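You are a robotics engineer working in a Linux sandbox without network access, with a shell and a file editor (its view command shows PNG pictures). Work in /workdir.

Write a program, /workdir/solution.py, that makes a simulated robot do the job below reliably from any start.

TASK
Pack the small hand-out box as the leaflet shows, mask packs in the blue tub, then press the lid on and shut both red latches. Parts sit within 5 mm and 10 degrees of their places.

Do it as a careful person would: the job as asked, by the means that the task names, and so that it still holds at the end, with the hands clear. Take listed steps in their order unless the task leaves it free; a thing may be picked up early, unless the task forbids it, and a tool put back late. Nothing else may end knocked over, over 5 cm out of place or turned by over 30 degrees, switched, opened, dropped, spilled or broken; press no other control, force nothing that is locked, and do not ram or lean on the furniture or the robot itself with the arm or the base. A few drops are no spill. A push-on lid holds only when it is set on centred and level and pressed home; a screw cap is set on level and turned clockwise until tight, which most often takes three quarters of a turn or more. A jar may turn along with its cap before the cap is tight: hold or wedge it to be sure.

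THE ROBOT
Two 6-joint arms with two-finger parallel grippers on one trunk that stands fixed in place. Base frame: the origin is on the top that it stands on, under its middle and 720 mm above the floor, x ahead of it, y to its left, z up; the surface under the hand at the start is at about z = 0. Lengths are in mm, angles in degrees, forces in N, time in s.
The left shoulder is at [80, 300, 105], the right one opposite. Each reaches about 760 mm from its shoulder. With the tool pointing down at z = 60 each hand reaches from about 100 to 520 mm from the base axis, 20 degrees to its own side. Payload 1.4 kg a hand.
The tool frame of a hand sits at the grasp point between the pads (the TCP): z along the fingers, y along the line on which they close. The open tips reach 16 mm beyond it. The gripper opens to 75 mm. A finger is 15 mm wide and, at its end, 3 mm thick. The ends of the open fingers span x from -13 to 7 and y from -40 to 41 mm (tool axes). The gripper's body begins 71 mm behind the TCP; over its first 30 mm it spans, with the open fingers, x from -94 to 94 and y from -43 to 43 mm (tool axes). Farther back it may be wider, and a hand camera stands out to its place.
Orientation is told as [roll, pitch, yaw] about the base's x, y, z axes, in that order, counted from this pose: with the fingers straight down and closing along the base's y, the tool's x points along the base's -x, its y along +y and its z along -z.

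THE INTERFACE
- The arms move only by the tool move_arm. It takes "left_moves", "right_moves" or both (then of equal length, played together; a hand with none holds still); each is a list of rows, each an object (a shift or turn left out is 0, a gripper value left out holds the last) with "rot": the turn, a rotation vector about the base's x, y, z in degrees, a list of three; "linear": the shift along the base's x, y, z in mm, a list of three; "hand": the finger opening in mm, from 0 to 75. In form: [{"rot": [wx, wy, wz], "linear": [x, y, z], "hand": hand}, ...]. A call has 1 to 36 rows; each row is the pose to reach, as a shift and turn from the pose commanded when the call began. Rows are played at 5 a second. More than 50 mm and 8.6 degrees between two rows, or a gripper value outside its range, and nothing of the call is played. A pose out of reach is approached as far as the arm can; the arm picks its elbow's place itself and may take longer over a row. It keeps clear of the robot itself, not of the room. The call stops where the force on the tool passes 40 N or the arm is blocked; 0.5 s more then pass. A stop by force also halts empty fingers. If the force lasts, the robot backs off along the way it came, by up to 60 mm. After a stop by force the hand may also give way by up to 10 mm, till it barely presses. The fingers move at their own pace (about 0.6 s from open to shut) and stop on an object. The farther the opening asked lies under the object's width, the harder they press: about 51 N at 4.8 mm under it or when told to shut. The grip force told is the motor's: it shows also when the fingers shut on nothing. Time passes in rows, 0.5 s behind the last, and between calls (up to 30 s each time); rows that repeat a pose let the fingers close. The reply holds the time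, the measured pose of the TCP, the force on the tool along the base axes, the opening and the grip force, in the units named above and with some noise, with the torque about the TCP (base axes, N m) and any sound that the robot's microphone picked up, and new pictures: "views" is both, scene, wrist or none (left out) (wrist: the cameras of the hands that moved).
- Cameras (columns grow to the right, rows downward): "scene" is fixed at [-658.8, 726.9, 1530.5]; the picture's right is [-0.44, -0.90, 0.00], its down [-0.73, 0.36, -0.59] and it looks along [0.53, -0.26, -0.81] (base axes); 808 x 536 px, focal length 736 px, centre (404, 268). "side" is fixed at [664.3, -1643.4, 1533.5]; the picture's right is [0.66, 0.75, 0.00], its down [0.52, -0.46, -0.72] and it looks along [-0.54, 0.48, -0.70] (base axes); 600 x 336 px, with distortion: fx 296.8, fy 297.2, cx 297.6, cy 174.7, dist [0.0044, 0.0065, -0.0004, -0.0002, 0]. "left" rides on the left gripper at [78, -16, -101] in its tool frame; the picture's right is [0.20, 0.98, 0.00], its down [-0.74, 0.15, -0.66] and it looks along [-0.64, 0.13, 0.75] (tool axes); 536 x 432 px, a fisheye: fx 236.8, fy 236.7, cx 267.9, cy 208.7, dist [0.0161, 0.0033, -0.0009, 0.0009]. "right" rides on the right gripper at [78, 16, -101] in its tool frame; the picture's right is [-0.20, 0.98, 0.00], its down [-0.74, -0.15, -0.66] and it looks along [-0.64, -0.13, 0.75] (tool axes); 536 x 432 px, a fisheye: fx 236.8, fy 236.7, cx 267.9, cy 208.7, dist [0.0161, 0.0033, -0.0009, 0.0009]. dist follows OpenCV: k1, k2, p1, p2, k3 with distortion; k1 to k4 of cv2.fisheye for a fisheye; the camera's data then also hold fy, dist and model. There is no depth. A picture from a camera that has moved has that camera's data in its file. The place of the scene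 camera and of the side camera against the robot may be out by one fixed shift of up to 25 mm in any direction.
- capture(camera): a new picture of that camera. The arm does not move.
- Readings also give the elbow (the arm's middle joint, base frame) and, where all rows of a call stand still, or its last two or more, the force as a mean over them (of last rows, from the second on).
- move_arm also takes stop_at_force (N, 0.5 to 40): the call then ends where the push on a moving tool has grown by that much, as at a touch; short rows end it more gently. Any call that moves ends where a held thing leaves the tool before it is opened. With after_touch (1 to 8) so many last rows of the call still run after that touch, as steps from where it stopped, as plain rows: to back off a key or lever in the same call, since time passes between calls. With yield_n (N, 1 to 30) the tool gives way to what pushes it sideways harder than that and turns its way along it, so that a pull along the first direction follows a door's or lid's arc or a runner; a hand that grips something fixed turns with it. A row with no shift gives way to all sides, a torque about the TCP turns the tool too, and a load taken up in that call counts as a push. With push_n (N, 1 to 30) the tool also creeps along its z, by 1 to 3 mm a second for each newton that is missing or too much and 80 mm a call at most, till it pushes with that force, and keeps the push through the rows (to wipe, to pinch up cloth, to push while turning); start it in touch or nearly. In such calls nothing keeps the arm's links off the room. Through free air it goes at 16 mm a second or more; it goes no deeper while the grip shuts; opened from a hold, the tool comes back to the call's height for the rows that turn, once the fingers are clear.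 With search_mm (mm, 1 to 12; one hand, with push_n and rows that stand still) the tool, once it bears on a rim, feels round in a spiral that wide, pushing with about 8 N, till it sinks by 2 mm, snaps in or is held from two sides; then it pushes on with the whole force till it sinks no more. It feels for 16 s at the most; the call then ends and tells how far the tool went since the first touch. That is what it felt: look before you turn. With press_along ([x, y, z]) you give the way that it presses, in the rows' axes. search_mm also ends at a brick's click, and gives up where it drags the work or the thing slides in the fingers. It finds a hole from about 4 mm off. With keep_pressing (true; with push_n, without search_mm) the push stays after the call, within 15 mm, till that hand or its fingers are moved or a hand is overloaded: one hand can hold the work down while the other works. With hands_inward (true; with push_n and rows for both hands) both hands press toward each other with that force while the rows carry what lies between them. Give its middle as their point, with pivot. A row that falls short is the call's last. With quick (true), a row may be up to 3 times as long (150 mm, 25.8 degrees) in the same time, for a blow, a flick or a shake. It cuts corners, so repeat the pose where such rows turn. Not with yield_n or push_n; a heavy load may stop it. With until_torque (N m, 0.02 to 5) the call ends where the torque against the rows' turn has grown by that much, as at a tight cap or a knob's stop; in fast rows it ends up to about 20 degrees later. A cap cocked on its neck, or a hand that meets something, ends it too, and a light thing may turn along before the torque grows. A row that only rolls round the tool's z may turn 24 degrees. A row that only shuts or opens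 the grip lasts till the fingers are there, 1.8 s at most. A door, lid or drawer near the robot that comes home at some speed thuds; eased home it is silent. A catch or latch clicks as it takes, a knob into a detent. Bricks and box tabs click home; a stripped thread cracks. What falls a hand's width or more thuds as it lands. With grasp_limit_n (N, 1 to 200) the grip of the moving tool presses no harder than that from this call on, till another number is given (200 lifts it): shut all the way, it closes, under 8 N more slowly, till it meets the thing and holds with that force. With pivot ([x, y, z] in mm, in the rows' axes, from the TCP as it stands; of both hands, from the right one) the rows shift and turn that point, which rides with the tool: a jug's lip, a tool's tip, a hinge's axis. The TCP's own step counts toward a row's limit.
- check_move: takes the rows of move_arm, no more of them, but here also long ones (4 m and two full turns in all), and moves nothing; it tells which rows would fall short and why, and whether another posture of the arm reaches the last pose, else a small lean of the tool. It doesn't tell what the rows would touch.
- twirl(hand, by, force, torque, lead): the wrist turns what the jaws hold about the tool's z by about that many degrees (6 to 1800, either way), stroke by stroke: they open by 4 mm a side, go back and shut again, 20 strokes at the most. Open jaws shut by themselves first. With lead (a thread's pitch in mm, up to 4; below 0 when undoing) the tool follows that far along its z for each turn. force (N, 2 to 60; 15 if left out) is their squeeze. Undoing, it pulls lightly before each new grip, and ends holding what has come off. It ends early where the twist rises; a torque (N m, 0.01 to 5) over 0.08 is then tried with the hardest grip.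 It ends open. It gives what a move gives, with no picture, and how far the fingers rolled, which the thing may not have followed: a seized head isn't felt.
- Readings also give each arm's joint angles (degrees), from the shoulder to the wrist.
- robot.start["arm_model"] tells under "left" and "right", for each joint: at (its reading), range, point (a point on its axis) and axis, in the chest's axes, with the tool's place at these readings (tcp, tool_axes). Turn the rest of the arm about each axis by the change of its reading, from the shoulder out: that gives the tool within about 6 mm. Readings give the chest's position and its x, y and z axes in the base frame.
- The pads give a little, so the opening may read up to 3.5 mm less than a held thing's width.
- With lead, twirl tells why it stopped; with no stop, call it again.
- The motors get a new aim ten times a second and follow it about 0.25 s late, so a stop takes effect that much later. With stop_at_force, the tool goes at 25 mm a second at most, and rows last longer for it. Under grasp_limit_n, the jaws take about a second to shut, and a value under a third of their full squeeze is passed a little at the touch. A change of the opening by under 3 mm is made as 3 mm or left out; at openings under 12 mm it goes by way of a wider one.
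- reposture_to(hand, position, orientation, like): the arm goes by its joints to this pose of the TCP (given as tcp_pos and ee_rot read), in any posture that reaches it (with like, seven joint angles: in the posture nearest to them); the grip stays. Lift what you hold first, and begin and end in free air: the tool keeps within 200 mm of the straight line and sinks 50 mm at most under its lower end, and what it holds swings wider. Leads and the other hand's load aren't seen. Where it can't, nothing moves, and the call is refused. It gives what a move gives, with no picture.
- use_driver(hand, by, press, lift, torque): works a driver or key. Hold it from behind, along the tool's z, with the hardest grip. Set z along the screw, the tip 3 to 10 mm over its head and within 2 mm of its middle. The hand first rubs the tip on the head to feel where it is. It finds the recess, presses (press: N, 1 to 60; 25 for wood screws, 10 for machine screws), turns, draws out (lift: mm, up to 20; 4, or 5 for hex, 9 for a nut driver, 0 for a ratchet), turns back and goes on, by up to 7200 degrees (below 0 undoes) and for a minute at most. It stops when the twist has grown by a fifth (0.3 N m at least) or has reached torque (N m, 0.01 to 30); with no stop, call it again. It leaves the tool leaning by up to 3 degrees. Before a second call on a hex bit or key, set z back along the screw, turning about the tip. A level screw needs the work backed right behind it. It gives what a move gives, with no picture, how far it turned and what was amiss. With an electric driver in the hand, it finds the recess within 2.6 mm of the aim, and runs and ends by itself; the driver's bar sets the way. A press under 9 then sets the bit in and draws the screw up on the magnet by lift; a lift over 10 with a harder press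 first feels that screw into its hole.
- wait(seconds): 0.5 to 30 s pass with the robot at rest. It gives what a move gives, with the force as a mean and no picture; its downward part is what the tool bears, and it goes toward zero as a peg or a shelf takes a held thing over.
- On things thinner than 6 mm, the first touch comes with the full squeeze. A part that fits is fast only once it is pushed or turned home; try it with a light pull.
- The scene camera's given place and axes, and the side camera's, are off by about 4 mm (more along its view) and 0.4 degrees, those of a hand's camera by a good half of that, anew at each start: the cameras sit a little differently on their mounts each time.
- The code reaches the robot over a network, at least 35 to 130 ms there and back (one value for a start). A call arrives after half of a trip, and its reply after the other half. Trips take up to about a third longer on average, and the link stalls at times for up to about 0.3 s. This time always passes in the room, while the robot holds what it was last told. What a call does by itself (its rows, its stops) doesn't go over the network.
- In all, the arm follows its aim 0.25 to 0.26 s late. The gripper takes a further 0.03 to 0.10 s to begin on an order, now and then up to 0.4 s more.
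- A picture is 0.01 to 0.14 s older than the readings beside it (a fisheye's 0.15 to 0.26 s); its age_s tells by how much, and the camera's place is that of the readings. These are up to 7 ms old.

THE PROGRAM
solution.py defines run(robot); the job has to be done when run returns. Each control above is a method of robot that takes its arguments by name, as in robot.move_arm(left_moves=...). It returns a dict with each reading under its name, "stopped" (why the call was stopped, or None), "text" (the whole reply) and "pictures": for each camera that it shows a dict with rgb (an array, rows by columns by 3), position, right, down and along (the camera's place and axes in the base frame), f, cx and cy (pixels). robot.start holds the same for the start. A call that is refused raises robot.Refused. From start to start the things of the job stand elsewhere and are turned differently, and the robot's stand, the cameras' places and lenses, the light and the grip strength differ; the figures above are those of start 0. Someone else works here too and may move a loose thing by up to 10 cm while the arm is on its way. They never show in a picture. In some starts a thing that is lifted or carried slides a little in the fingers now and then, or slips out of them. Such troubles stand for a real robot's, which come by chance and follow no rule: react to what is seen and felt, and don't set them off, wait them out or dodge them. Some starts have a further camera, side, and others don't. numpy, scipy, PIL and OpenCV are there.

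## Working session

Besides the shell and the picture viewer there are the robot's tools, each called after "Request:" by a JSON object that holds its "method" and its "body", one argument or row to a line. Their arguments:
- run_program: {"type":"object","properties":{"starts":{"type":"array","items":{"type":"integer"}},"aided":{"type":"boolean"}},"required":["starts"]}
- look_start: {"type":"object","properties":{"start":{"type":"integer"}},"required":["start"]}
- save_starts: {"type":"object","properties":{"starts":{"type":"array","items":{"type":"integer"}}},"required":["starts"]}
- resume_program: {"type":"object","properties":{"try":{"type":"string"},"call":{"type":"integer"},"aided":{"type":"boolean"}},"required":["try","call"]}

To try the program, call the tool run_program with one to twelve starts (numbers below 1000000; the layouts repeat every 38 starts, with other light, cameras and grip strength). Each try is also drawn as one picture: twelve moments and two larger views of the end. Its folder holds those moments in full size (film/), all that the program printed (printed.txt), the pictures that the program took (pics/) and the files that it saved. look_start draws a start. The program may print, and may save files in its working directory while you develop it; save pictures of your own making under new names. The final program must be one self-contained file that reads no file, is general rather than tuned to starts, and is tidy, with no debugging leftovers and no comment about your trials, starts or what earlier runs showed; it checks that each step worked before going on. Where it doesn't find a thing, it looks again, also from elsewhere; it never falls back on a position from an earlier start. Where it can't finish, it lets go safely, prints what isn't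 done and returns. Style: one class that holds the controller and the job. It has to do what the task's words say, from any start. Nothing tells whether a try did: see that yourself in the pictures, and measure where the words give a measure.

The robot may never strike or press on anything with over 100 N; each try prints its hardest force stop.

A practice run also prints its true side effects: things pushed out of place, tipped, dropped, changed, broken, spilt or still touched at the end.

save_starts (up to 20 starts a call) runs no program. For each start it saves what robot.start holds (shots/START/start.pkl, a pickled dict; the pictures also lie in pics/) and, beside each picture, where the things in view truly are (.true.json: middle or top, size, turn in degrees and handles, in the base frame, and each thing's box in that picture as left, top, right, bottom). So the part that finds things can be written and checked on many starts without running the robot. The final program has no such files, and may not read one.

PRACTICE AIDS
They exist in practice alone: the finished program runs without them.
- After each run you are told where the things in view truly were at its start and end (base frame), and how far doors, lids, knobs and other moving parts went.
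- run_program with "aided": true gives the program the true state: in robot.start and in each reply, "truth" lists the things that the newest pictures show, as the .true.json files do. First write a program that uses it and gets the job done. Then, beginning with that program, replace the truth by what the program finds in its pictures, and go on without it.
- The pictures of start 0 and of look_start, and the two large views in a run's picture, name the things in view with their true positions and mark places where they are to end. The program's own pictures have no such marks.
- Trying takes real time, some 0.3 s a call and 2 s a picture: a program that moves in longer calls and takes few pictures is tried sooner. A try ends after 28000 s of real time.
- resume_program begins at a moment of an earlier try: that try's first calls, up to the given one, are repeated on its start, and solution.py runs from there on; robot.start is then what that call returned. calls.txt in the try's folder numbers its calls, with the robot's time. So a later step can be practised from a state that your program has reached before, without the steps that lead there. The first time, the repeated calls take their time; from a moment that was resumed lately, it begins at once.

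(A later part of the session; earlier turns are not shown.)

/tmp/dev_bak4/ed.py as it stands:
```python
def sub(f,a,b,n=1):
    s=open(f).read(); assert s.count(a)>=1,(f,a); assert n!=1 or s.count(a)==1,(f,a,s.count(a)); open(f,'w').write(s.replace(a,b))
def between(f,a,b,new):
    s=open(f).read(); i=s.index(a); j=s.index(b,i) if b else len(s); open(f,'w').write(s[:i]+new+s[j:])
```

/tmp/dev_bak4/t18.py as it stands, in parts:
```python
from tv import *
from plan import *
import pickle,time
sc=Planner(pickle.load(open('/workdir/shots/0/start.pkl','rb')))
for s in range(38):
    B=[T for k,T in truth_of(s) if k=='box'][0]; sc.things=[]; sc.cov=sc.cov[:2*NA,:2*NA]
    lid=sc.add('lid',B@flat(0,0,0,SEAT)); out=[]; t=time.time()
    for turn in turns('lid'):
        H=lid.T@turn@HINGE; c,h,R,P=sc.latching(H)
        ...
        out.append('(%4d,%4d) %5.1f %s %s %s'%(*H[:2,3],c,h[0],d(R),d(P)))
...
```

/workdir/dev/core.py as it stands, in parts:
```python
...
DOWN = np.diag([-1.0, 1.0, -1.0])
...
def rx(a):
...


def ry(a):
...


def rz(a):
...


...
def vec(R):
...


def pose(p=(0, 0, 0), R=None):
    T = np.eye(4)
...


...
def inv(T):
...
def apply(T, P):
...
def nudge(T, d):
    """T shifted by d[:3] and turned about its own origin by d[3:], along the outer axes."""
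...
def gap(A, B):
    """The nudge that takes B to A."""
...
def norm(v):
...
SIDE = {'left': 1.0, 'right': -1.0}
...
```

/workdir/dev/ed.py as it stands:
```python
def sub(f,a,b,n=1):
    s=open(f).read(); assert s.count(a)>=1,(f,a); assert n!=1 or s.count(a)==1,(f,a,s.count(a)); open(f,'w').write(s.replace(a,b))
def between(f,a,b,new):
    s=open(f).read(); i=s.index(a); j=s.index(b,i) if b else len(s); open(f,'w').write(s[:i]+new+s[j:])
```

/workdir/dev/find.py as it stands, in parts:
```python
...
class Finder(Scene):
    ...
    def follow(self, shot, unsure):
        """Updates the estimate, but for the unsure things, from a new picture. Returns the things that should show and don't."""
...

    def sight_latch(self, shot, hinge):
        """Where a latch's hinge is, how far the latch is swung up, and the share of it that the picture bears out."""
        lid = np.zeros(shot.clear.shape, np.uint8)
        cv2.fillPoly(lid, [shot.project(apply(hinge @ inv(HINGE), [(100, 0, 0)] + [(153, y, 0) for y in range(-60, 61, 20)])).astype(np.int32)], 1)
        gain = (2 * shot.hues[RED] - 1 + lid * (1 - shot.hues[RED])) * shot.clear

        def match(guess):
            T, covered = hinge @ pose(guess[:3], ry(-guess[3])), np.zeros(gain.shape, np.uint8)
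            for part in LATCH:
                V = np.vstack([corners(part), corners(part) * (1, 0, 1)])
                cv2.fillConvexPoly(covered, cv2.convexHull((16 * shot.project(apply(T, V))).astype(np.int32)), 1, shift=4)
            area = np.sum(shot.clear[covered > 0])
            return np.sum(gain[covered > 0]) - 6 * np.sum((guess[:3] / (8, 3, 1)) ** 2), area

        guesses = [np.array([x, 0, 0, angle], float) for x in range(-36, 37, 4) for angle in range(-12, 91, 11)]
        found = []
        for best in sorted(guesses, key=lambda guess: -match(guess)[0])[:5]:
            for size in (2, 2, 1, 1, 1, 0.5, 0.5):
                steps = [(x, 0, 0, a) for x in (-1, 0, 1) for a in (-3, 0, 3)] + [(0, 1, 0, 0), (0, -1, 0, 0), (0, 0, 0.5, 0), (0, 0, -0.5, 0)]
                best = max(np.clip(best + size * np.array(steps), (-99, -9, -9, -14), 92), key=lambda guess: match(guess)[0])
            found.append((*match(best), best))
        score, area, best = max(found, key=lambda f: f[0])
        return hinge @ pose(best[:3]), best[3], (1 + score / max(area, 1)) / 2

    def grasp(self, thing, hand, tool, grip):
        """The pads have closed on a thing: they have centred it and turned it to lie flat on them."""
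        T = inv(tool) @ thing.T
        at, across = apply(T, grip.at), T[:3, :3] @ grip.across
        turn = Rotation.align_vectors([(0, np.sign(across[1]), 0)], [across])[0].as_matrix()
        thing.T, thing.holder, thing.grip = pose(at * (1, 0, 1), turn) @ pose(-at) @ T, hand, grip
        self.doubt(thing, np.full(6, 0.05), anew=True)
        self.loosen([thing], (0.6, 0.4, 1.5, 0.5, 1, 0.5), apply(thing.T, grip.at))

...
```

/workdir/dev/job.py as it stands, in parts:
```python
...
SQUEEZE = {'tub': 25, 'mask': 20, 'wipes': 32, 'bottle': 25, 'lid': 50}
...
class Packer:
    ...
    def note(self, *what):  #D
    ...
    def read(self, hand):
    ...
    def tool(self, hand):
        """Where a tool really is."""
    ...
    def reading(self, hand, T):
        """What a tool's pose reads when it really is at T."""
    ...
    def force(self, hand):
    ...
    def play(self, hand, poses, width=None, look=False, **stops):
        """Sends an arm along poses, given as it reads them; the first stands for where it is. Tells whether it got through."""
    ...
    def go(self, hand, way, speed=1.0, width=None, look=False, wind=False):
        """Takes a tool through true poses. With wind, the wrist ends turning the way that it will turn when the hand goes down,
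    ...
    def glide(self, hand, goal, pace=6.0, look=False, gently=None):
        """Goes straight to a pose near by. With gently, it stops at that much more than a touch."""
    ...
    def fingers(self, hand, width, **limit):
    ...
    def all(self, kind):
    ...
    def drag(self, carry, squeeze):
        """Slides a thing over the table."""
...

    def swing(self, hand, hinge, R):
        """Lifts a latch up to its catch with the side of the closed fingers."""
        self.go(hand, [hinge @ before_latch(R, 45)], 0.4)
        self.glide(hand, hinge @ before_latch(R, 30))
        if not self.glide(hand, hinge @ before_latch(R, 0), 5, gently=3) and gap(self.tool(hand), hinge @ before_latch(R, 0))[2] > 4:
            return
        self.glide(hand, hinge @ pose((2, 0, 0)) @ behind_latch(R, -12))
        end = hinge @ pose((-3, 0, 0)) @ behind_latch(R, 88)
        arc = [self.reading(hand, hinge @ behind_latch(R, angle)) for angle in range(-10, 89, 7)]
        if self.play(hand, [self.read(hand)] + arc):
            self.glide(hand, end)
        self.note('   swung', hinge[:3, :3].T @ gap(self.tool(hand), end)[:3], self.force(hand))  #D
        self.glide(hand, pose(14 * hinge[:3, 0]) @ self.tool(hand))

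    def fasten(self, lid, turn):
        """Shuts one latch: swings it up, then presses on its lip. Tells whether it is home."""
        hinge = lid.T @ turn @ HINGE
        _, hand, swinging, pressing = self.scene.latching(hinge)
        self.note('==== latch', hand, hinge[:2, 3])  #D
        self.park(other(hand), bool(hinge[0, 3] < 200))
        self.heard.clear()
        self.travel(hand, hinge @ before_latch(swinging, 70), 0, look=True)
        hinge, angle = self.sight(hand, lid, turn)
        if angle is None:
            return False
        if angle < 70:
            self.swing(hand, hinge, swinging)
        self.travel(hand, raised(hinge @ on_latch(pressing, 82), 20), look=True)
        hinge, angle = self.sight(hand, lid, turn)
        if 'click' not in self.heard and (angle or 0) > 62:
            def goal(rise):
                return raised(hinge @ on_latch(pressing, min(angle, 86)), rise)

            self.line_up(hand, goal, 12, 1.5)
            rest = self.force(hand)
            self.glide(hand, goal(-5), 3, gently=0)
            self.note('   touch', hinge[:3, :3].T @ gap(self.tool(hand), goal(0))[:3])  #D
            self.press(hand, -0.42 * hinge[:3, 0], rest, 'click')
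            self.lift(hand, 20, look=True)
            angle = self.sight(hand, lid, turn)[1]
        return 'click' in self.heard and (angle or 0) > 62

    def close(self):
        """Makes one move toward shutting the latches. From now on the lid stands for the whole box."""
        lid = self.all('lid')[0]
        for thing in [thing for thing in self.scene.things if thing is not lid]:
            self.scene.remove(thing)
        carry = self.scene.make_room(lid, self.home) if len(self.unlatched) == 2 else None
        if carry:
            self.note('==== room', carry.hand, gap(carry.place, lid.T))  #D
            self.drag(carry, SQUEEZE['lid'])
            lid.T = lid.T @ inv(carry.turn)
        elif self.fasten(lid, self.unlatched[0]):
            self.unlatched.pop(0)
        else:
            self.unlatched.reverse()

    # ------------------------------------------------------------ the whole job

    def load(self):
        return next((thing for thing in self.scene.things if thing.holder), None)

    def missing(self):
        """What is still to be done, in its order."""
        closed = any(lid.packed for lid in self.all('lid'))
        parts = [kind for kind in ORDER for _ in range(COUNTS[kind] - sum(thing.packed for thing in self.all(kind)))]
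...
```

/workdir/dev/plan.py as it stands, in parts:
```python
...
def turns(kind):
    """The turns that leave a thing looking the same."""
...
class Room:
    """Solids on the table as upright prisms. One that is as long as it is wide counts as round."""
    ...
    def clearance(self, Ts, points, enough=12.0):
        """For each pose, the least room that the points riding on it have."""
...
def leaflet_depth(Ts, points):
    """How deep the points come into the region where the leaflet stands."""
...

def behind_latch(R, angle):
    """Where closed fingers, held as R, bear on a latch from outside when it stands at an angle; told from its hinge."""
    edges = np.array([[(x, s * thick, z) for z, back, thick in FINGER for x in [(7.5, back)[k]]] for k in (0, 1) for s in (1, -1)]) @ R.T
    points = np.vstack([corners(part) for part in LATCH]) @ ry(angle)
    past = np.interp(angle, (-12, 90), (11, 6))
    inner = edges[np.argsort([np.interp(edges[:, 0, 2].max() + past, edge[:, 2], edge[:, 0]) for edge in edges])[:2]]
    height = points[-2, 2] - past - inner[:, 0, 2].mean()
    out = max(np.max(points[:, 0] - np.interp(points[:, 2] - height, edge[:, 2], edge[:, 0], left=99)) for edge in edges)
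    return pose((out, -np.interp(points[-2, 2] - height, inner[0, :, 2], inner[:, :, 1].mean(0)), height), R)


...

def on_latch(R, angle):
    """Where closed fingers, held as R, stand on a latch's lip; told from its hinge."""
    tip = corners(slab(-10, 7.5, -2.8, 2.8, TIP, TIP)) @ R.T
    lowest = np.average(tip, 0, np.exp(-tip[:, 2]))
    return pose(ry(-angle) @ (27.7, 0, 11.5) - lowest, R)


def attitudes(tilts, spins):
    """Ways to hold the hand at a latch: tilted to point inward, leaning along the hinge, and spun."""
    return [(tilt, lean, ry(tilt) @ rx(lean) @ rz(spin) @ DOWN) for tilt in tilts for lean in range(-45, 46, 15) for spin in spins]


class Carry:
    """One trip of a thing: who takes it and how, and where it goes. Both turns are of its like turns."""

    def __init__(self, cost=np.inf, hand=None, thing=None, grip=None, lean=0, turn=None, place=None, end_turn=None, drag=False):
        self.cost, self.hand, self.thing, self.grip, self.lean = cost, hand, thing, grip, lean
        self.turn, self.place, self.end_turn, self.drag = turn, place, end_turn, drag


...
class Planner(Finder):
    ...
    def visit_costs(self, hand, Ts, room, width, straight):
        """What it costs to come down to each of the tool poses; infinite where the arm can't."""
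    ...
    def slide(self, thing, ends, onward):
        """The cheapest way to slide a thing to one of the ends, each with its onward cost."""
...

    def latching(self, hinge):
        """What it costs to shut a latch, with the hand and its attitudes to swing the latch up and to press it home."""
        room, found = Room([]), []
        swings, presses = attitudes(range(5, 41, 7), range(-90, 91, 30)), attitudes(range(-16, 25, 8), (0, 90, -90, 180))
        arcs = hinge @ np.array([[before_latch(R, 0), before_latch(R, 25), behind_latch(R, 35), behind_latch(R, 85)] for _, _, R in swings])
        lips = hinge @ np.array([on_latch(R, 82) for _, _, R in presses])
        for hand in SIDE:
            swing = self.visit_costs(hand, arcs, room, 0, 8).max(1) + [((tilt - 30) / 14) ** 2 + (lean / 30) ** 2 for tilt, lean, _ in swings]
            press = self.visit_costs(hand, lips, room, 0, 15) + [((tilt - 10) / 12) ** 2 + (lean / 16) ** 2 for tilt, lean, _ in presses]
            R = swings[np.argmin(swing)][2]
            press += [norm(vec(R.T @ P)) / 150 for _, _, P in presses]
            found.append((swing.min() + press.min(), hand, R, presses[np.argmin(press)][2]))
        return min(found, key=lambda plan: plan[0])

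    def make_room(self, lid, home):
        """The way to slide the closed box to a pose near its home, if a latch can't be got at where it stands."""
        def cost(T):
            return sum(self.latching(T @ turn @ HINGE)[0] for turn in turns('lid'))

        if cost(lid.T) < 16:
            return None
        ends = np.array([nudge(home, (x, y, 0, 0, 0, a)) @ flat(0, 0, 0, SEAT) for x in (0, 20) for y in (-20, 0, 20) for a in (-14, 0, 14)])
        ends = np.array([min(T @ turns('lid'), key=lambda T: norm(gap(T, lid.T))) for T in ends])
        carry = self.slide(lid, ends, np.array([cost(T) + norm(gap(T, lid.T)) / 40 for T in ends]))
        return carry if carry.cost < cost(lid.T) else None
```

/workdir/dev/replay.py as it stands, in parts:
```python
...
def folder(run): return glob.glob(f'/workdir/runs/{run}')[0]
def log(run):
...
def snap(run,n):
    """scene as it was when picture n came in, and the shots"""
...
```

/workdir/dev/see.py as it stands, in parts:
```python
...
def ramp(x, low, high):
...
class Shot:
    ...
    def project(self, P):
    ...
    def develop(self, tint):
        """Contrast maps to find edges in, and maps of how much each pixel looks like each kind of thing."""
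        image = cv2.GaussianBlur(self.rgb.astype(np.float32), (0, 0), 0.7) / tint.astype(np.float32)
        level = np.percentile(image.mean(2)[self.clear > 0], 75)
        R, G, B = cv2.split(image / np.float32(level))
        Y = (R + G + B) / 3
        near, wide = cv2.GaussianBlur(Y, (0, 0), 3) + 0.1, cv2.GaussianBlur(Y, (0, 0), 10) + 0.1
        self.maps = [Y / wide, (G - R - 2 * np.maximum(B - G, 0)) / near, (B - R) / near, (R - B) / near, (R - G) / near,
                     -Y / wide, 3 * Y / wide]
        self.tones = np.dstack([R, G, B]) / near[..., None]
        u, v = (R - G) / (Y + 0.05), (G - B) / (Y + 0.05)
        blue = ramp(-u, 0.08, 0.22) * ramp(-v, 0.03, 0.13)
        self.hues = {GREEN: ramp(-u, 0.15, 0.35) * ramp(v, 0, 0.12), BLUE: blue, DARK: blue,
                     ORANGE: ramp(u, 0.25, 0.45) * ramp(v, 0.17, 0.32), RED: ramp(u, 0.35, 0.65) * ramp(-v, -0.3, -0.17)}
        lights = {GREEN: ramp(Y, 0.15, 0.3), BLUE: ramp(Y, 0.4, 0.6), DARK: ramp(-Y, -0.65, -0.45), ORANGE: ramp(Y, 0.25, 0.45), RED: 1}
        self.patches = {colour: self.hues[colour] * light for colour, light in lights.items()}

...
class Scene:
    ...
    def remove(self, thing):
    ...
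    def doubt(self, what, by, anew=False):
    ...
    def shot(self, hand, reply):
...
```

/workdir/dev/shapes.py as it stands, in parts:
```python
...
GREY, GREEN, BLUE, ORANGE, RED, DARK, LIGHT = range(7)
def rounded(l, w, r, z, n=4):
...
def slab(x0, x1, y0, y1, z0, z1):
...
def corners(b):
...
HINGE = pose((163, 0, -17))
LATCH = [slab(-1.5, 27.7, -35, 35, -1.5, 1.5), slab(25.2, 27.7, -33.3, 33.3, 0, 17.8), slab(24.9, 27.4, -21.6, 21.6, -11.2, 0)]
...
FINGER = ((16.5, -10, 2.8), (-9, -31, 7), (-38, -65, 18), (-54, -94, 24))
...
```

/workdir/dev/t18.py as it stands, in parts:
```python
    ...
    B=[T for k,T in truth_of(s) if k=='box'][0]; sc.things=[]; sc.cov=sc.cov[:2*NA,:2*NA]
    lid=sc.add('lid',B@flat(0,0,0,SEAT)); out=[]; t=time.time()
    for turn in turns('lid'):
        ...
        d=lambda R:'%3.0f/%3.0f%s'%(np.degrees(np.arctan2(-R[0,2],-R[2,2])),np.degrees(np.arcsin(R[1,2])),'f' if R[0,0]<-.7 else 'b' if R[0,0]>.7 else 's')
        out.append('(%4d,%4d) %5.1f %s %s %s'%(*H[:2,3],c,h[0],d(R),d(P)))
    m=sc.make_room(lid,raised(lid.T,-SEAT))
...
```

```bash
cd /workdir/dev; grep -h -E "==== latch|swung|latch -?[0-9]" /workdir/runs/02[012]_*/notes.txt /workdir/runs/019*/notes.txt | cut -c1-100 | head -50; grep -l swung /workdir/runs/*/notes.txt; cat > t36.py <<'E'
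from replay import *
def slope(R):
    edges = np.array([[(x, s * thick, z) for z, back, thick in FINGER for x in [(7.5, back)[k]]] for k in (0, 1) for s in (1, -1)]) @ R.T
    zs=edges[:,0,2].max()+np.array([6,14])
    xs=[min(np.interp(z,e[:,2],e[:,0]) for e in edges) for z in zs]
    return np.degrees(np.arctan2(xs[1]-xs[0],8))
if __name__=='__main__':
  for run in ('019_start11','022_start3','024_start22'):
    L=log(run); prev=None
    for n in L:
        if not os.path.exists(folder(run)+'/snap/%03d.pkl'%n): continue
        st=load(folder(run)+'/snap/%03d.pkl'%n); sc=st['scene']
        if len(sc.things)!=1 or L[n][2][list(L[n][2]['pictures'])[0]+'_width']>3: continue
        sc,(s,)=snap(run,n); lid=sc.things[0]; sc.doubt(lid,(5,5,.3,.1,.1,1.5)); sc.follow(s,[])
        H=min([lid.T@t@HINGE for t in turns('lid')],key=lambda T:norm((T[:3,3]-s.tool[:3,3])))
        print(run,n,s.hand,H[:2,3],'slope %.0f'%slope(H[:3,:3].T@s.tool[:3,:3]),sc.sight_latch(s,H)[1])
E
python3 t36.py
```

```text
323 939 ==== latch right [ 300.8 -162.4]
325 948 latch -14.0 [-3.   4.  -0.8] 0.8
331 962    swung [ 3.4  1.3 -1.6] [-3.6 -1.5 -6.2]
333 967 latch 82.0 [-0.   3.  -0.2] 0.8
340 981 latch 92.0 [ 1.   3.  -0.2] 0.9
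340 981 ==== latch left [274.4 171.8]
342 988 latch 14.5 [-1.5  3.  -0.5] 1.0
348 1002    swung [ 5.  -0.9 -3.3] [-1.2  2.8 -6.4]
350 1008 latch 77.0 [-0.5  2.  -0.5] 0.8
358 1023 latch 87.5 [-0.5  1.  -1. ] 0.9
281 784 ==== latch right [300.9 -19. ]
283 794 latch 10.6 [-0.7 -0.3  0.4] [(4, -12), (3, -11), (-6, 0), (3, 9), (6, 11), (3, 13), (-15, 23
288 807    swung [ 1.2  0.9 -3.6] [ 0.6  1.2 -2.1]
290 812 latch 86.0 [-0.7  0.1  0. ] [(-29, -13), (-24, -7), (-17, 1), (-23, 7), (-27, 12), (-26, 18)
302 834 latch 89.1 [-0.3 -0.1  0. ] [(-34, -13), (-29, -7), (-24, 1), (-26, 7), (-29, 13), (-30, 19)
302 834 ==== latch left [278.5 308.7]
304 841 latch -0.1 [ 0.5 -0.3  0.1] [(-4, -10), (5, -3), (5, 0), (4, 3), (-15, 8), (-22, 11), (-20, 
309 850    swung [ 3.8  4.2 -5. ] [ 0.2  1.2 -1.4]
311 855 latch -16.2 [-0.5  1.2 -0.4] [(1, -16), (-4, -10), (-10, 0), (-10, 6), (-11, 11), (-10, 20),
311 855 ==== latch left [270.4 309. ]
312 859 latch -8.4 [ 1.   0.6 -0.5] [(17, -8), (14, -7), (16, -5), (12, 8), (4, 9), (4, 20), (8, 23)
317 872    swung [-0.6  0.7 -0.7] [-0.4  4.   2.5]
319 877 latch 64.6 [-0.2 -0.2 -0.2] [(-6, -11), (-6, -8), (-6, -4), (-12, 0), (-15, 13), (-10, 19), 
319 877 ==== latch left [269.7 306.1]
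320 880 latch 20.7 [-1.3  1.   0.6] [(-5, -9), (-5, -8), (-5, -7), (-5, 4), (-5, 7), (19, 20), (21, 
325 892    swung [ 1.8 -2.7 -1.2] [ 0.1  2.2 -4. ]
327 897 latch 80.1 [-0.4  0.   0. ] [(-17, -12), (-9, -1), (-5, 3), (-5, 7), (-5, 11), (-7, 17), (-8
337 915 latch 86.5 [-0.6  1.3 -0.1] [(-7, -12), (-6, -8), (-8, -4), (-12, 1), (-15, 12), (-12, 18), 
/workdir/runs/019_start11/notes.txt
/workdir/runs/022_start3/notes.txt
/workdir/runs/024_start22/notes.txt
019_start11 283 right [304.4 -10.3] slope 21 7.5
019_start11 290 right [302.5 -16.6] slope -4 -14.0
019_start11 302 right [302.4 -16.3] slope -4 -14.0
019_start11 304 left [276.5 310.1] slope 22 -12.5
019_start11 311 left [269.3 309.1] slope 6 -14.0
019_start11 312 left [272.  309.2] slope 18 -14.0
019_start11 319 left [271.6 300.3] slope 7 29.0
019_start11 320 left [271.2 300.3] slope 18 29.0
019_start11 327 left [270.6 301.1] slope 7 81.0
019_start11 337 left [269.5 301.9] slope 8 92.0
022_start3 325 right [ 300.3 -154.8] slope 23 -14.0
022_start3 333 right [ 301.7 -151. ] slope -1 81.0
022_start3 340 right [ 302.5 -153.2] slope -2 92.0
022_start3 342 left [273.  164.8] slope 23 11.0
022_start3 350 left [273.7 166.7] slope -1 79.5
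022_start3 358 left [274.8 167.8] slope -2 89.0
024_start22 272 left [116.3 -76.6] slope 21 -12.0
024_start22 280 left [111.8 -76. ] slope 9 82.0
024_start22 288 left [112.6 -75.3] slope 7 92.0
024_start22 291 left [420.   14.6] slope 16 77.5
024_start22 292 left [419.4  16. ] slope 19 -10.0
024_start22 293 left [420.7  14.3] slope 19 -7.5
024_start22 294 left [421.6  15.8] slope 20 -8.0
024_start22 302 left [413.1  15. ] slope 9 69.5
024_start22 310 left [412.8  14.2] slope 5 25.0
024_start22 311 left [409.8  11. ] slope 20 88.5
024_start22 312 left [407.9  10.8] slope 21 88.5
024_start22 313 left [406.6  11.3] slope 20 30.0
024_start22 314 left [407.7  11.1] slope 20 88.5
024_start22 315 left [408.7  10.7] slope 20 31.0
024_start22 316 left [408.4  11.5] slope 20 88.0
024_start22 317 left [408.2  10.6] slope 20 88.0
024_start22 318 left [408.5  10.6] slope 20 88.5
```

```bash
cd /workdir/dev; python3 - <<'E'
from ed import *
sub('see.py',"RED: ramp(u, 0.35, 0.65) * ramp(-v, -0.3, -0.17)}","RED: ramp(R - G - Y / 10, 0.02, 0.1) * ramp(0.4 * u - v, 0.02, 0.08)}")
between('find.py',"    def sight_latch(","    def grasp(",'''    def sight_latch(self, shot, hinge):
        """Where a latch's hinge is, how far the latch is swung up, and the share of it that the picture bears out."""
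        def covered(blocks, T):
            mask = np.zeros(shot.clear.shape, np.uint8)
            for block in blocks:
                V = np.vstack([corners(block), corners(block) * (1, 0, 1)])
                cv2.fillConvexPoly(mask, cv2.convexHull((16 * shot.project(apply(T, V))).astype(np.int32)), 1, shift=4)
            return mask > 0

        red = shot.hues[RED]
        gain = (2 * red - 1 + covered([slab(110, 154, -50, 50, -4, 8)], hinge @ inv(HINGE)) * (1 - red)) * shot.clear

        def match(guess):
            mask = covered(LATCH, hinge @ pose(guess[:3], ry(-guess[3])))
            return np.sum(gain[mask]) - 10 * np.sum((guess[:3] / (2.5, 2.5, 1)) ** 2), np.sum(shot.clear[mask])

        guesses = [np.array([x, 0, 0, angle], float) for x in range(-8, 9, 4) for angle in range(-12, 91, 11)]
        found = []
        for best in sorted(guesses, key=lambda guess: -match(guess)[0])[:5]:
            for size in (2, 2, 1, 1, 1, 0.5, 0.5):
                steps = [(x, 0, 0, a) for x in (-1, 0, 1) for a in (-3, 0, 3)] + [(0, 1, 0, 0), (0, -1, 0, 0), (0, 0, 0.5, 0), (0, 0, -0.5, 0)]
                best = max(np.clip(best + size * np.array(steps), -14, 92), key=lambda guess: match(guess)[0])
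            found.append((*match(best), best))
        score, area, best = max(found, key=lambda f: f[0])
        return hinge @ pose(best[:3]), best[3], (1 + score / max(area, 1)) / 2

''')
sub('t36.py',"sc.sight_latch(s,H)[1])","(lambda h,a,sh:(a,round(float(sh),2),(inv(H)@h)[:3,3].round(1).tolist()))(*sc.sight_latch(s,H)))")
E
python3 t36.py | sed 's/np.float64//'; python3 t34.py 019_start11 290,302,319,320,327,337 >/dev/null
```

```text
019_start11 283 right [303.5  -9.9] slope 21 ((-6.5), 0.96, [-1.0, 0.5, 0.0])
019_start11 290 right [302.7 -16.6] slope -4 ((92.0), 0.92, [-10.0, -6.0, 0.0])
019_start11 302 right [302.7 -16.1] slope -4 ((92.0), 0.92, [-10.0, -6.0, 0.0])
019_start11 304 left [276.5 310.1] slope 22 ((-12.5), 0.61, [16.0, -0.0, -0.0])
019_start11 311 left [269.4 309.2] slope 6 ((-14.0), 0.83, [-2.0, 0.5, -1.0])
019_start11 312 left [272.  309.2] slope 18 ((-14.0), 0.99, [-0.5, 1.0, 1.0])
019_start11 319 left [271.1 300.5] slope 7 ((26.0), 0.93, [-1.0, 0.5, 0.0])
019_start11 320 left [271.2 300.3] slope 18 ((26.5), 0.99, [-1.0, 1.0, 0.8])
019_start11 327 left [270.8 301.1] slope 7 ((77.0), 0.91, [-2.0, 0.5, 0.0])
019_start11 337 left [270.7 301. ] slope 8 ((84.5), 0.96, [-2.5, 0.5, 0.0])
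022_start3 325 right [ 300.3 -155.1] slope 23 ((-13.5), 0.96, [-1.0, 3.0, 0.8])
022_start3 333 right [ 303.4 -151.9] slope -1 ((79.0), 0.85, [0.0, 2.5, 0.2])
022_start3 340 right [ 304.6 -152.7] slope -2 ((88.0), 0.95, [0.0, 2.0, -0.2])
022_start3 342 left [272.9 164.8] slope 23 ((10.5), 0.99, [-0.5, 2.5, 0.5])
022_start3 350 left [273.  166.7] slope -1 ((78.0), 0.95, [-1.0, 2.0, -0.2])
022_start3 358 left [274.7 168. ] slope -2 ((88.5), 0.97, [0.0, 3.0, 0.0])
024_start22 272 left [115.9 -77.3] slope 21 ((-14.0), 1.0, [0.0, -1.0, 1.0])
024_start22 280 left [112.6 -75.9] slope 9 ((78.0), 0.94, [0.0, -0.5, -0.2])
024_start22 288 left [112.  -73.9] slope 7 ((87.0), 0.97, [-1.0, 0.0, 0.8])
024_start22 291 left [419.8  14.5] slope 16 ((-11.0), 0.99, [-1.5, 0.0, 0.2])
024_start22 292 left [420.3  14.5] slope 19 ((-14.0), 0.99, [-1.0, -0.5, 1.2])
024_start22 293 left [420.7  14.8] slope 19 ((-14.0), 0.99, [-0.5, -0.0, 1.5])
024_start22 294 left [421.7  15.4] slope 20 ((-14.0), 1.0, [-0.5, -0.0, 1.2])
024_start22 302 left [413.2  15. ] slope 9 ((32.5), 0.92, [-0.5, 0.0, 0.2])
024_start22 310 left [412.3  13.2] slope 5 ((-6.5), 0.95, [-0.5, 0.0, 0.2])
024_start22 311 left [408.7  10.9] slope 20 ((-14.0), 0.99, [-2.0, 0.0, -0.8])
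024_start22 312 left [407.7  10.2] slope 21 ((-12.5), 0.99, [-1.0, 0.0, 0.8])
024_start22 313 left [407.5  10.5] slope 20 ((-14.0), 0.99, [-2.0, -0.5, -0.8])
024_start22 314 left [407.9  10.8] slope 20 ((-14.0), 1.0, [-1.5, -0.0, 0.0])
024_start22 315 left [409.4  10.7] slope 20 ((-14.0), 1.0, [-2.0, 0.0, -0.5])
024_start22 316 left [408.9  12. ] slope 20 ((-14.0), 0.99, [-2.0, 0.0, -0.8])
024_start22 317 left [408.3  10.3] slope 20 ((-14.0), 0.99, [-2.0, 0.0, 0.0])
024_start22 318 left [408.   12.9] slope 20 ((-14.0), 0.99, [-1.5, -0.5, 0.0])
```

View /workdir/v/a.png

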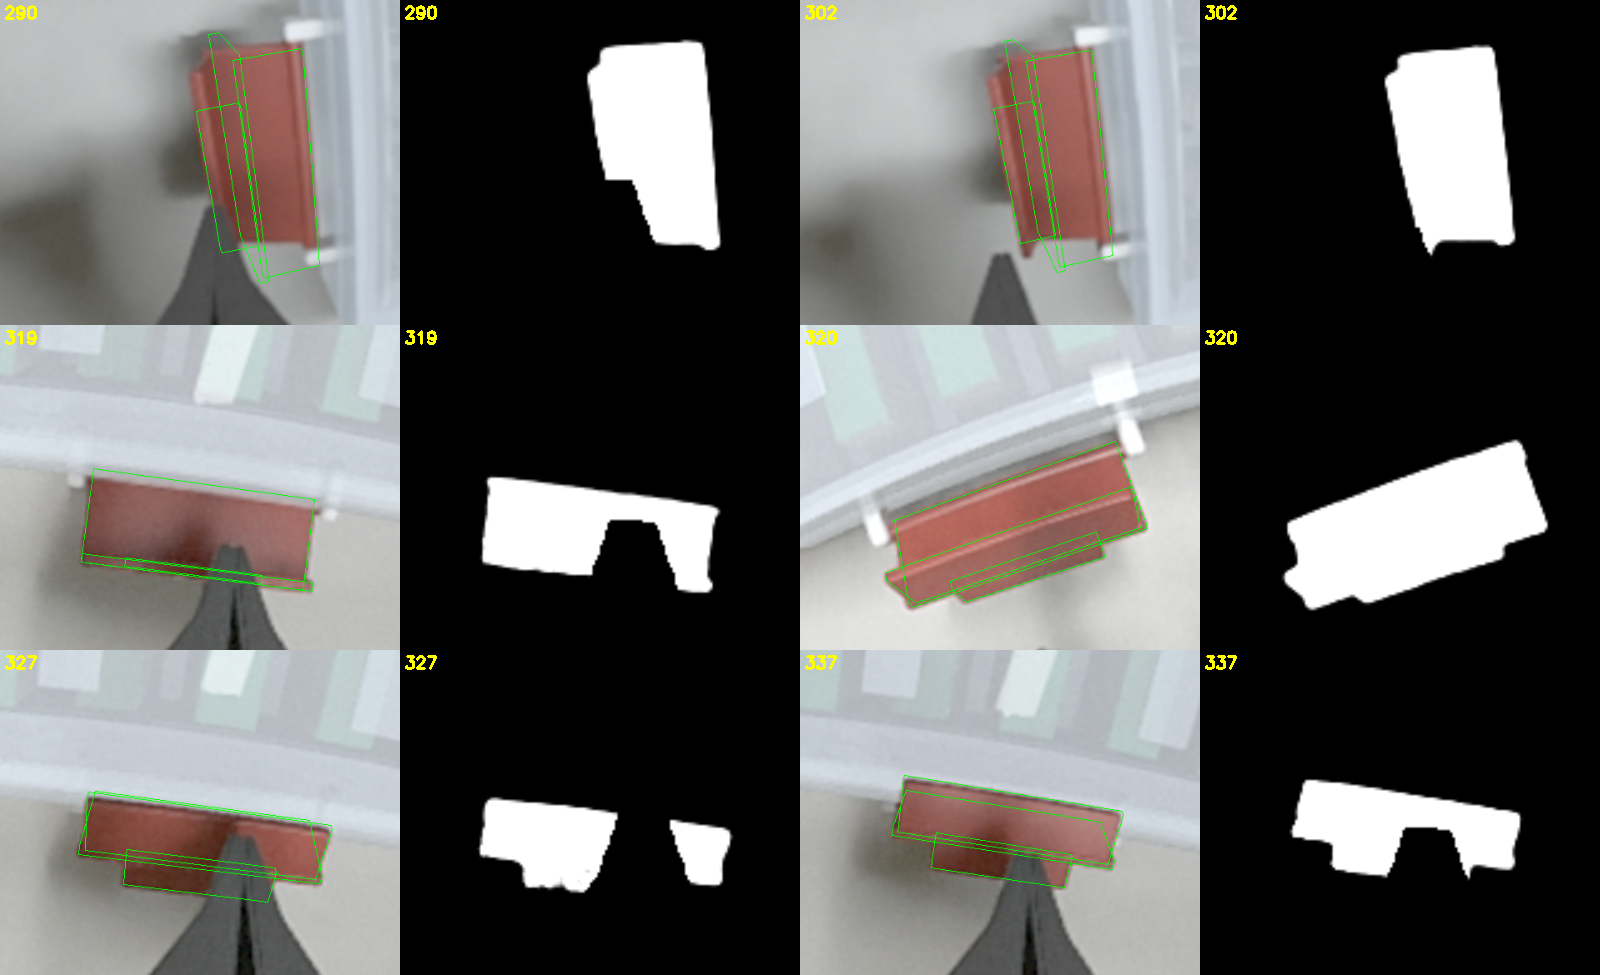

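```bash
cd /workdir/dev; python3 - <<'E'
from ed import *
between('find.py',"        red = shot.hues[RED]\n","        found = []\n        for best in sorted(guesses",'''        def match(guess):
            latch = covered(LATCH, hinge @ pose(guess[:3], ry(-guess[3])))
            lid = covered([slab(110, 154, -50, 50, -4, 8)], hinge @ pose(guess[:3]) @ inv(HINGE))[latch]
            red, clear = shot.hues[RED][latch], shot.clear[latch]
            return np.sum((2 * red - 1 + lid * (1 - red)) * clear) - 50 * np.sum(np.log1p((guess[:3] / (2.5, 2.5, 0.8)) ** 2)), clear.sum()

        guesses = [np.array([x, 0, 0, angle], float) for x in range(-36, 37, 4) for angle in range(-12, 91, 11)]
''')
sub('find.py',"np.clip(best + size * np.array(steps), -14, 92)","np.clip(best + size * np.array(steps), (-99, -9, -3, -14), (99, 9, 3, 92))")
between('plan.py',"def behind_latch(","def on_latch(",'''def finger_edges(R):
    """The four long edges of the closed fingers, held as R, from their tips up."""
    return np.array([[(x, s * thick, z) for z, back, thick in FINGER for x in [(7.5, back)[k]]] for k in (0, 1) for s in (1, -1)]) @ R.T


def overhang(R):
    """How far from upright the inner side of such fingers is near the tips. The more, the better it lifts a latch."""
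    edges = finger_edges(R)
    low, high = [min(np.interp(edges[:, 0, 2].max() + z, edge[:, 2], edge[:, 0]) for edge in edges) for z in (3, 11)]
    return np.degrees(np.arctan2(high - low, 8))


def behind_latch(R, angle):
    """Where such fingers bear on a latch from outside when it stands at an angle; told from its hinge."""
    edges = finger_edges(R)
    points = np.vstack([corners(part) for part in LATCH]) @ ry(angle)
    past = np.interp(angle, (-12, 90), (9, 4))
    inner = edges[np.argsort([np.interp(edges[:, 0, 2].max() + past, edge[:, 2], edge[:, 0]) for edge in edges])[:2]]
    height = points[-2, 2] - past - inner[:, 0, 2].mean()
    out = max(np.max(points[:, 0] - np.interp(points[:, 2] - height, edge[:, 2], edge[:, 0], left=99)) for edge in edges)
    return pose((out, -np.interp(points[-2, 2] - height, inner[0, :, 2], inner[:, :, 1].mean(0)), height), R)


def before_latch(R, rise):
    """Where such fingers pass by an open latch on their way down to it."""
    return pose((9 + min(rise, 20) * np.tan(np.radians(overhang(R))), 0, rise)) @ behind_latch(R, -12)


''')
sub('plan.py',"attitudes(range(5, 41, 7), range(-90, 91, 30))","attitudes(range(12, 55, 6), range(-90, 91, 30))")
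sub('plan.py',"[((tilt - 30) / 14) ** 2 + (lean / 30) ** 2 for tilt, lean, _ in swings]","[((overhang(R) - 40) / 9) ** 2 + (lean / 40) ** 2 for _, lean, R in swings]")
sub('t18.py',"d(R),d(P)))","d(R)+'%3.0f'%overhang(R),d(P)))")
E
python3 t36.py | sed 's/np.float64//' | head -12;python3 t36.py | sed 's/np.float64//' | grep -E " 30[2] | 310 "; python3 t18.py
```

```text
019_start11 283 right [303.5  -9.9] slope 21 ((-7.5), 0.96, [-1.0, 0.5, 0.0])
019_start11 290 right [302.7 -16.6] slope -4 ((-14.0), 0.95, [-33.5, 0.0, -0.0])
019_start11 302 right [302.7 -16.1] slope -4 ((-14.0), 0.95, [-33.0, -0.0, -0.0])
019_start11 304 left [276.5 310.1] slope 22 ((-13.0), 0.96, [26.0, 0.5, 0.2])
019_start11 311 left [269.4 309.2] slope 6 ((-14.0), 0.84, [-0.5, 0.5, 0.0])
019_start11 312 left [272.  309.2] slope 18 ((-14.0), 0.99, [0.0, 1.0, -0.0])
019_start11 319 left [271.1 300.5] slope 7 ((28.0), 0.94, [-0.5, 0.5, 0.0])
019_start11 320 left [271.2 300.3] slope 18 ((27.0), 0.99, [-1.0, 0.5, 0.0])
019_start11 327 left [270.8 301.1] slope 7 ((81.0), 0.93, [-0.5, 0.5, 0.0])
019_start11 337 left [270.7 301. ] slope 8 ((89.0), 0.95, [-0.5, 0.5, -0.0])
022_start3 325 right [ 300.3 -155.1] slope 23 ((-12.0), 0.95, [-1.0, 3.0, 0.5])
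022_start3 333 right [ 303.4 -151.9] slope -1 ((80.5), 0.84, [0.5, 2.0, 0.0])
019_start11 302 right [302.7 -16.1] slope -4 ((-14.0), 0.95, [-33.0, -0.0, -0.0])
024_start22 302 left [413.2  15. ] slope 9 ((35.0), 0.92, [0.0, 0.0, 0.0])
024_start22 310 left [412.3  13.2] slope 5 ((-6.5), 0.95, [-0.5, 0.0, 0.2])
0 ( 232, 371)   2.5 l  36/-15f 36   8/  0f | ( 237,  46)   1.8 r  48/  0s 39   8/  0s None 1.4
1 ( 453,  45)  10.9 r  30/ 45f 30   8/ 30f | ( 142, 146)   3.4 r  42/-30f 37   8/-15f None 1.3
2 ( 337,-162)   1.9 r  48/  0s 40   8/  0s | ( 302, 162)   1.7 l  48/  0s 40   8/  0s None 1.4
3 ( 292,-157)   1.8 r  48/  0s 40   8/  0s | ( 257, 167)   1.7 l  48/  0s 40   8/  0s None 1.2
4 ( 214, 176)   2.1 l  42/  0s 37   8/  0s | ( 281,-142)   1.8 r  48/  0s 40   8/  0s None 1.4
5 ( 403, -34)   7.2 l  30/-45f 30  -0/-15f | (  82, -97)   4.0 l  30/ 15f 30   8/  0f None 1.2
6 ( 310, -50)   1.8 r  48/  0s 40   8/  0s | ( 293, 274)   2.0 l  48/-15s 40   8/  0s None 1.3
7 ( 252, 305)   2.1 l  48/-15s 40   8/  0s | ( 275, -19)   1.7 r  48/  0s 39   8/  0s None 1.3
8 ( 292, -51)   1.7 r  48/  0s 39   8/  0s | ( 309, 273)   2.0 l  48/-15s 40   8/  0s None 1.3Traceback (most recent call last):
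  File "/workdir/dev/t18.py", line 12, in <module>
    m=sc.make_room(lid,raised(lid.T,-SEAT))
  File "/workdir/dev/plan.py", line 402, in make_room
    carry = self.slide(lid, ends, np.array([cost(T) + norm(gap(T, lid.T)) / 40 for T in ends]))
  File "/workdir/dev/plan.py", line 359, in slide
    take, starts, leans = self.takes(hand, thing, range(len(GRIPS[kind])), DRAG_LEANS)
                          ~~~~~~~~~~^^^^^^^^^^^^^^^^^^^^^^^^^^^^^^^^^^^^^^^^^^^^^^^^^^
  File "/workdir/dev/plan.py", line 265, in takes
    found = [self.options(hand, kind, [thing.T], room, use, self.opening(thing, lean), 25, lean) for lean in leans]
                                                            ~~~~~~~~~~~~^^^^^^^^^^^^^
  File "/workdir/dev/plan.py", line 250, in opening
    return GRIPS[thing.kind][0].opening(lean, RELEASE + 0.5 if self.in_box(thing) and thing.T[2, 3] < 25 else OPEN)
                                                               ~~~~~~~~~~~^^^^^^^
  File "/workdir/dev/plan.py", line 245, in in_box
    box = self.kit()[0]
          ~~~~~~~~~~^^^
IndexError: list index out of range
```

```bash
cd /workdir/dev; sed -i 's/out=\[\]; t=time.time()/lid.packed=True; out=[]; t=time.time()/' t18.py; python3 - <<'E'
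from ed import *
sub('plan.py',"for x in (0, 20) for y in (-20, 0, 20) for a in (-14, 0, 14)","for x in (-16, 0, 16) for y in (-20, 0, 20) for a in (-14, 0, 14)")
E
python3 t18.py | awk '{ if ($0 !~ / [12]\.[0-9] [lr].* [12]\.[0-9] [lr]/) print }'
```

```text
1 ( 453,  45)  10.9 r  30/ 45f 30   8/ 30f | ( 142, 146)   3.4 r  42/-30f 37   8/-15f None 1.2
5 ( 403, -34)   7.2 l  30/-45f 30  -0/-15f | (  82, -97)   4.0 l  30/ 15f 30   8/  0f None 1.2
9 (  75,   6)   inf l  12/-45s-10  -0/  0s | ( 400,  -4)   8.4 r  24/ 45f 24  -0/ 15f (np.float64(14.5), 'left', array([16., 20.])) 18.6
14 ( 352, 139)   3.2 l  42/ 30f 37   8/  0f | ( 352, 465)   3.2 l  42/-30f 37   8/  0f None 1.2
18 ( 117,-100)   2.8 l  42/  0s 37   8/  0f | ( 442,-111)  16.1 r  12/ 45f 12  -0/ 15f (np.float64(14.3), 'right', array([-16.,  20.])) 18.9
22 ( 409, -14)   9.1 l  24/-45f 24  -0/-15f | (  84, -37)   inf l  12/-45s-10   8/  0s (np.float64(9.8), 'right', array([  0., -20.])) 18.3
24 ( 437,  28)  13.0 r  18/ 45f 18   8/ 30f | ( 116,  79)   3.6 r  36/  0f 36   8/  0f (np.float64(9.7), 'left', array([0., 0.])) 18.5
25 (  92,-102)   2.7 l  36/  0f 36   8/  0f | ( 417,-119)  11.3 r  18/ 45f 18  -0/ 15f None 1.1
34 (  96, -70)  11.4 l  18/  0f 13   8/  0f | ( 421, -47)  15.6 r  12/ 45f 12  -0/ 15f (np.float64(9.6), 'right', array([-16.,   0.])) 18.3
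35 ( 127, 157)   3.0 r  42/-15f 37   8/-15f | ( 452, 152)  25.9 l  12/-45s  0  -0/  0s (np.float64(15.3), 'left', array([-16.,   0.])) 18.6
```

```bash
cd /workdir/dev; python3 - <<'E'
from ed import *
between('plan.py',"def attitudes(","class Carry:",'''def attitudes(tilts, spins):
    """Ways to hold the hand at a latch: tilted to point inward, leaning along the hinge, and spun."""
    return [(tilt, lean, ry(tilt) @ rx(lean) @ rz(spin) @ DOWN) for tilt in tilts for lean in range(-45, 46, 15) for spin in spins]


# The ways to swing a latch up and to press it home: how awkward each is, and poses that the tool comes to.
SWINGS = [(((overhang(R) - 40) / 8) ** 2 + (lean / 40) ** 2, [before_latch(R, 0), before_latch(R, 25), behind_latch(R, 35), behind_latch(R, 85)])
          for _, lean, R in attitudes(range(18, 55, 6), range(-90, 91, 30)) if 10 < overhang(R) < 46]
PRESSES = [(((tilt - 10) / 12) ** 2 + (lean / 16) ** 2, [on_latch(R, 82)]) for tilt, lean, R in attitudes(range(-16, 25, 8), (0, 90, -90, 180))]


''')
between('plan.py',"    def latching(self",None,'''    def latching(self, hinge):
        """What it costs to shut a latch, with the hand and its attitudes to swing the latch up and to press it home."""
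        found = []
        for hand in SIDE:
            swing, press = [self.visit_costs(hand, hinge @ np.array([poses for _, poses in ways]), Room([]), 0, 12).max(1)
                            + [cost for cost, _ in ways] for ways in (SWINGS, PRESSES)]
            R, pressings = SWINGS[np.argmin(swing)][1][0][:3, :3], np.array([poses[0][:3, :3] for _, poses in PRESSES])
            press += norm(vec(R.T @ pressings)) / 150
            found.append((swing.min() + press.min(), hand, R, pressings[np.argmin(press)]))
        return min(found, key=lambda plan: plan[0])

    def slides(self, lid, moves):
        """Where those of the moves take the closed box that keep it as clear of the fixtures and the leaflet as it is."""
        parts = [rounded(150, 107, 14, -70, 6)] + [np.c_[np.full(8, x), np.linspace(-35, 35, 8), np.full(8, -34)] for x in (-193, 193)]
        points = np.pad(np.vstack(parts) + (0, 0, 20), ((0, 0), (0, 1)))
        ways = np.array([[nudge(lid.T, np.multiply(move, share)) for share in np.linspace(0, 1, 7)] for move in moves])
        Ts = ways.reshape(-1, 4, 4)
        clear = (Room([]).clearance(Ts, points) - leaflet_depth(Ts, points)).reshape(len(ways), -1)
        return ways[clear.min(1) > min(clear[0, 0], 8) - 1, -1]

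    def make_room(self, lid, latches):
        """The way to slide and turn the closed box, if one of the latches is hard to get at where it stands."""
        def cost(T):
            return sum(self.latching(T @ turn @ HINGE)[0] for turn in latches)

        if cost(lid.T) < 4.2 * len(latches):
            return None
        ends = self.slides(lid, [(x, y, 0, 0, 0, a) for x in (0, 25) for y in (-30, 0, 30) for a in range(-60, 61, 15)])
        carry = self.slide(lid, ends, np.array([cost(T) + norm(gap(T, lid.T)) / 50 for T in ends]))
        return carry if carry.cost < cost(lid.T) else None

    def bring_home(self, lid, home):
        """The way to slide the closed box back to where it stood."""
        moves = [gap(home, lid.T) + (x, 0, 0, 0, 0, a) for x in (0, 12) for a in (-8, 0, 8)]
        ends = self.slides(lid, [np.zeros(6)] + [np.multiply(move, share) for move in moves for share in (0.5, 1)])
        return self.slide(lid, ends, np.array([norm(gap(T, home)) / 4 for T in ends]))
''')
j='job.py'
between(j,"    def swing(self","    def fasten(",'''    def swing(self, hand, hinge, R):
        """Lifts a latch up to its catch with the side of the closed fingers."""
        self.go(hand, [hinge @ before_latch(R, 45)], 0.4)
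        self.glide(hand, hinge @ before_latch(R, 30))
        if not self.glide(hand, hinge @ before_latch(R, 0), 5, gently=3) and gap(self.tool(hand), hinge @ before_latch(R, 0))[2] > 4:
            return
        self.glide(hand, hinge @ pose((2, 0, 0)) @ behind_latch(R, -12))
        end = hinge @ pose((-3, 0, 0)) @ behind_latch(R, 88)
        arc = [self.reading(hand, hinge @ behind_latch(R, angle)) for angle in range(-10, 89, 7)]
        if self.play(hand, [self.read(hand)] + arc):
            self.glide(hand, end)
        self.note('   swung', overhang(R), hinge[:3, :3].T @ gap(self.tool(hand), end)[:3], self.force(hand))  #D
        self.glide(hand, pose(18 * hinge[:3, 0]) @ self.tool(hand))

''')
sub(j,"if angle < 70:","if angle < 72:")
sub(j,"if 'click' not in self.heard and (angle or 0) > 62:","if 'click' not in self.heard and (angle or 0) > 68:")
between(j,"    def close(self):","    # ------------------------------------------------------------ the whole job",'''    def shift_box(self, carry):
        self.note('==== room', carry.hand, carry.cost, gap(carry.place, carry.thing.T))  #D
        carry.thing.tries[carry.hand] += 1
        self.drag(carry, SQUEEZE['lid'])

    def close(self):
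        """Makes one move toward shutting the latches. From now on the lid stands for the whole box."""
        lid = self.all('lid')[0]
        if self.home is None:
            self.home, lid.tries = lid.T, dict.fromkeys(SIDE, 0)
            for thing in [thing for thing in self.scene.things if thing is not lid]:
                self.scene.remove(thing)
        self.unlatched.sort(key=lambda latch: latch.tries)
        carry = self.scene.make_room(lid, [latch.turn for latch in self.unlatched])
        if carry:
            self.shift_box(carry)
        else:
            latch = self.unlatched[0]
            latch.tries += 1
            if self.fasten(lid, latch.turn):
                self.unlatched.remove(latch)

''')
E
grep -n "carry.turn" job.py
```

```text
330:        thing.T = thing.T @ carry.turn
539:        d = gap(carry.place @ carry.turn, thing.T)
541:        self.glide(hand, carry.place @ carry.turn @ hold)
543:        self.note('dragged', gap(T, carry.place @ carry.turn))  #D
```

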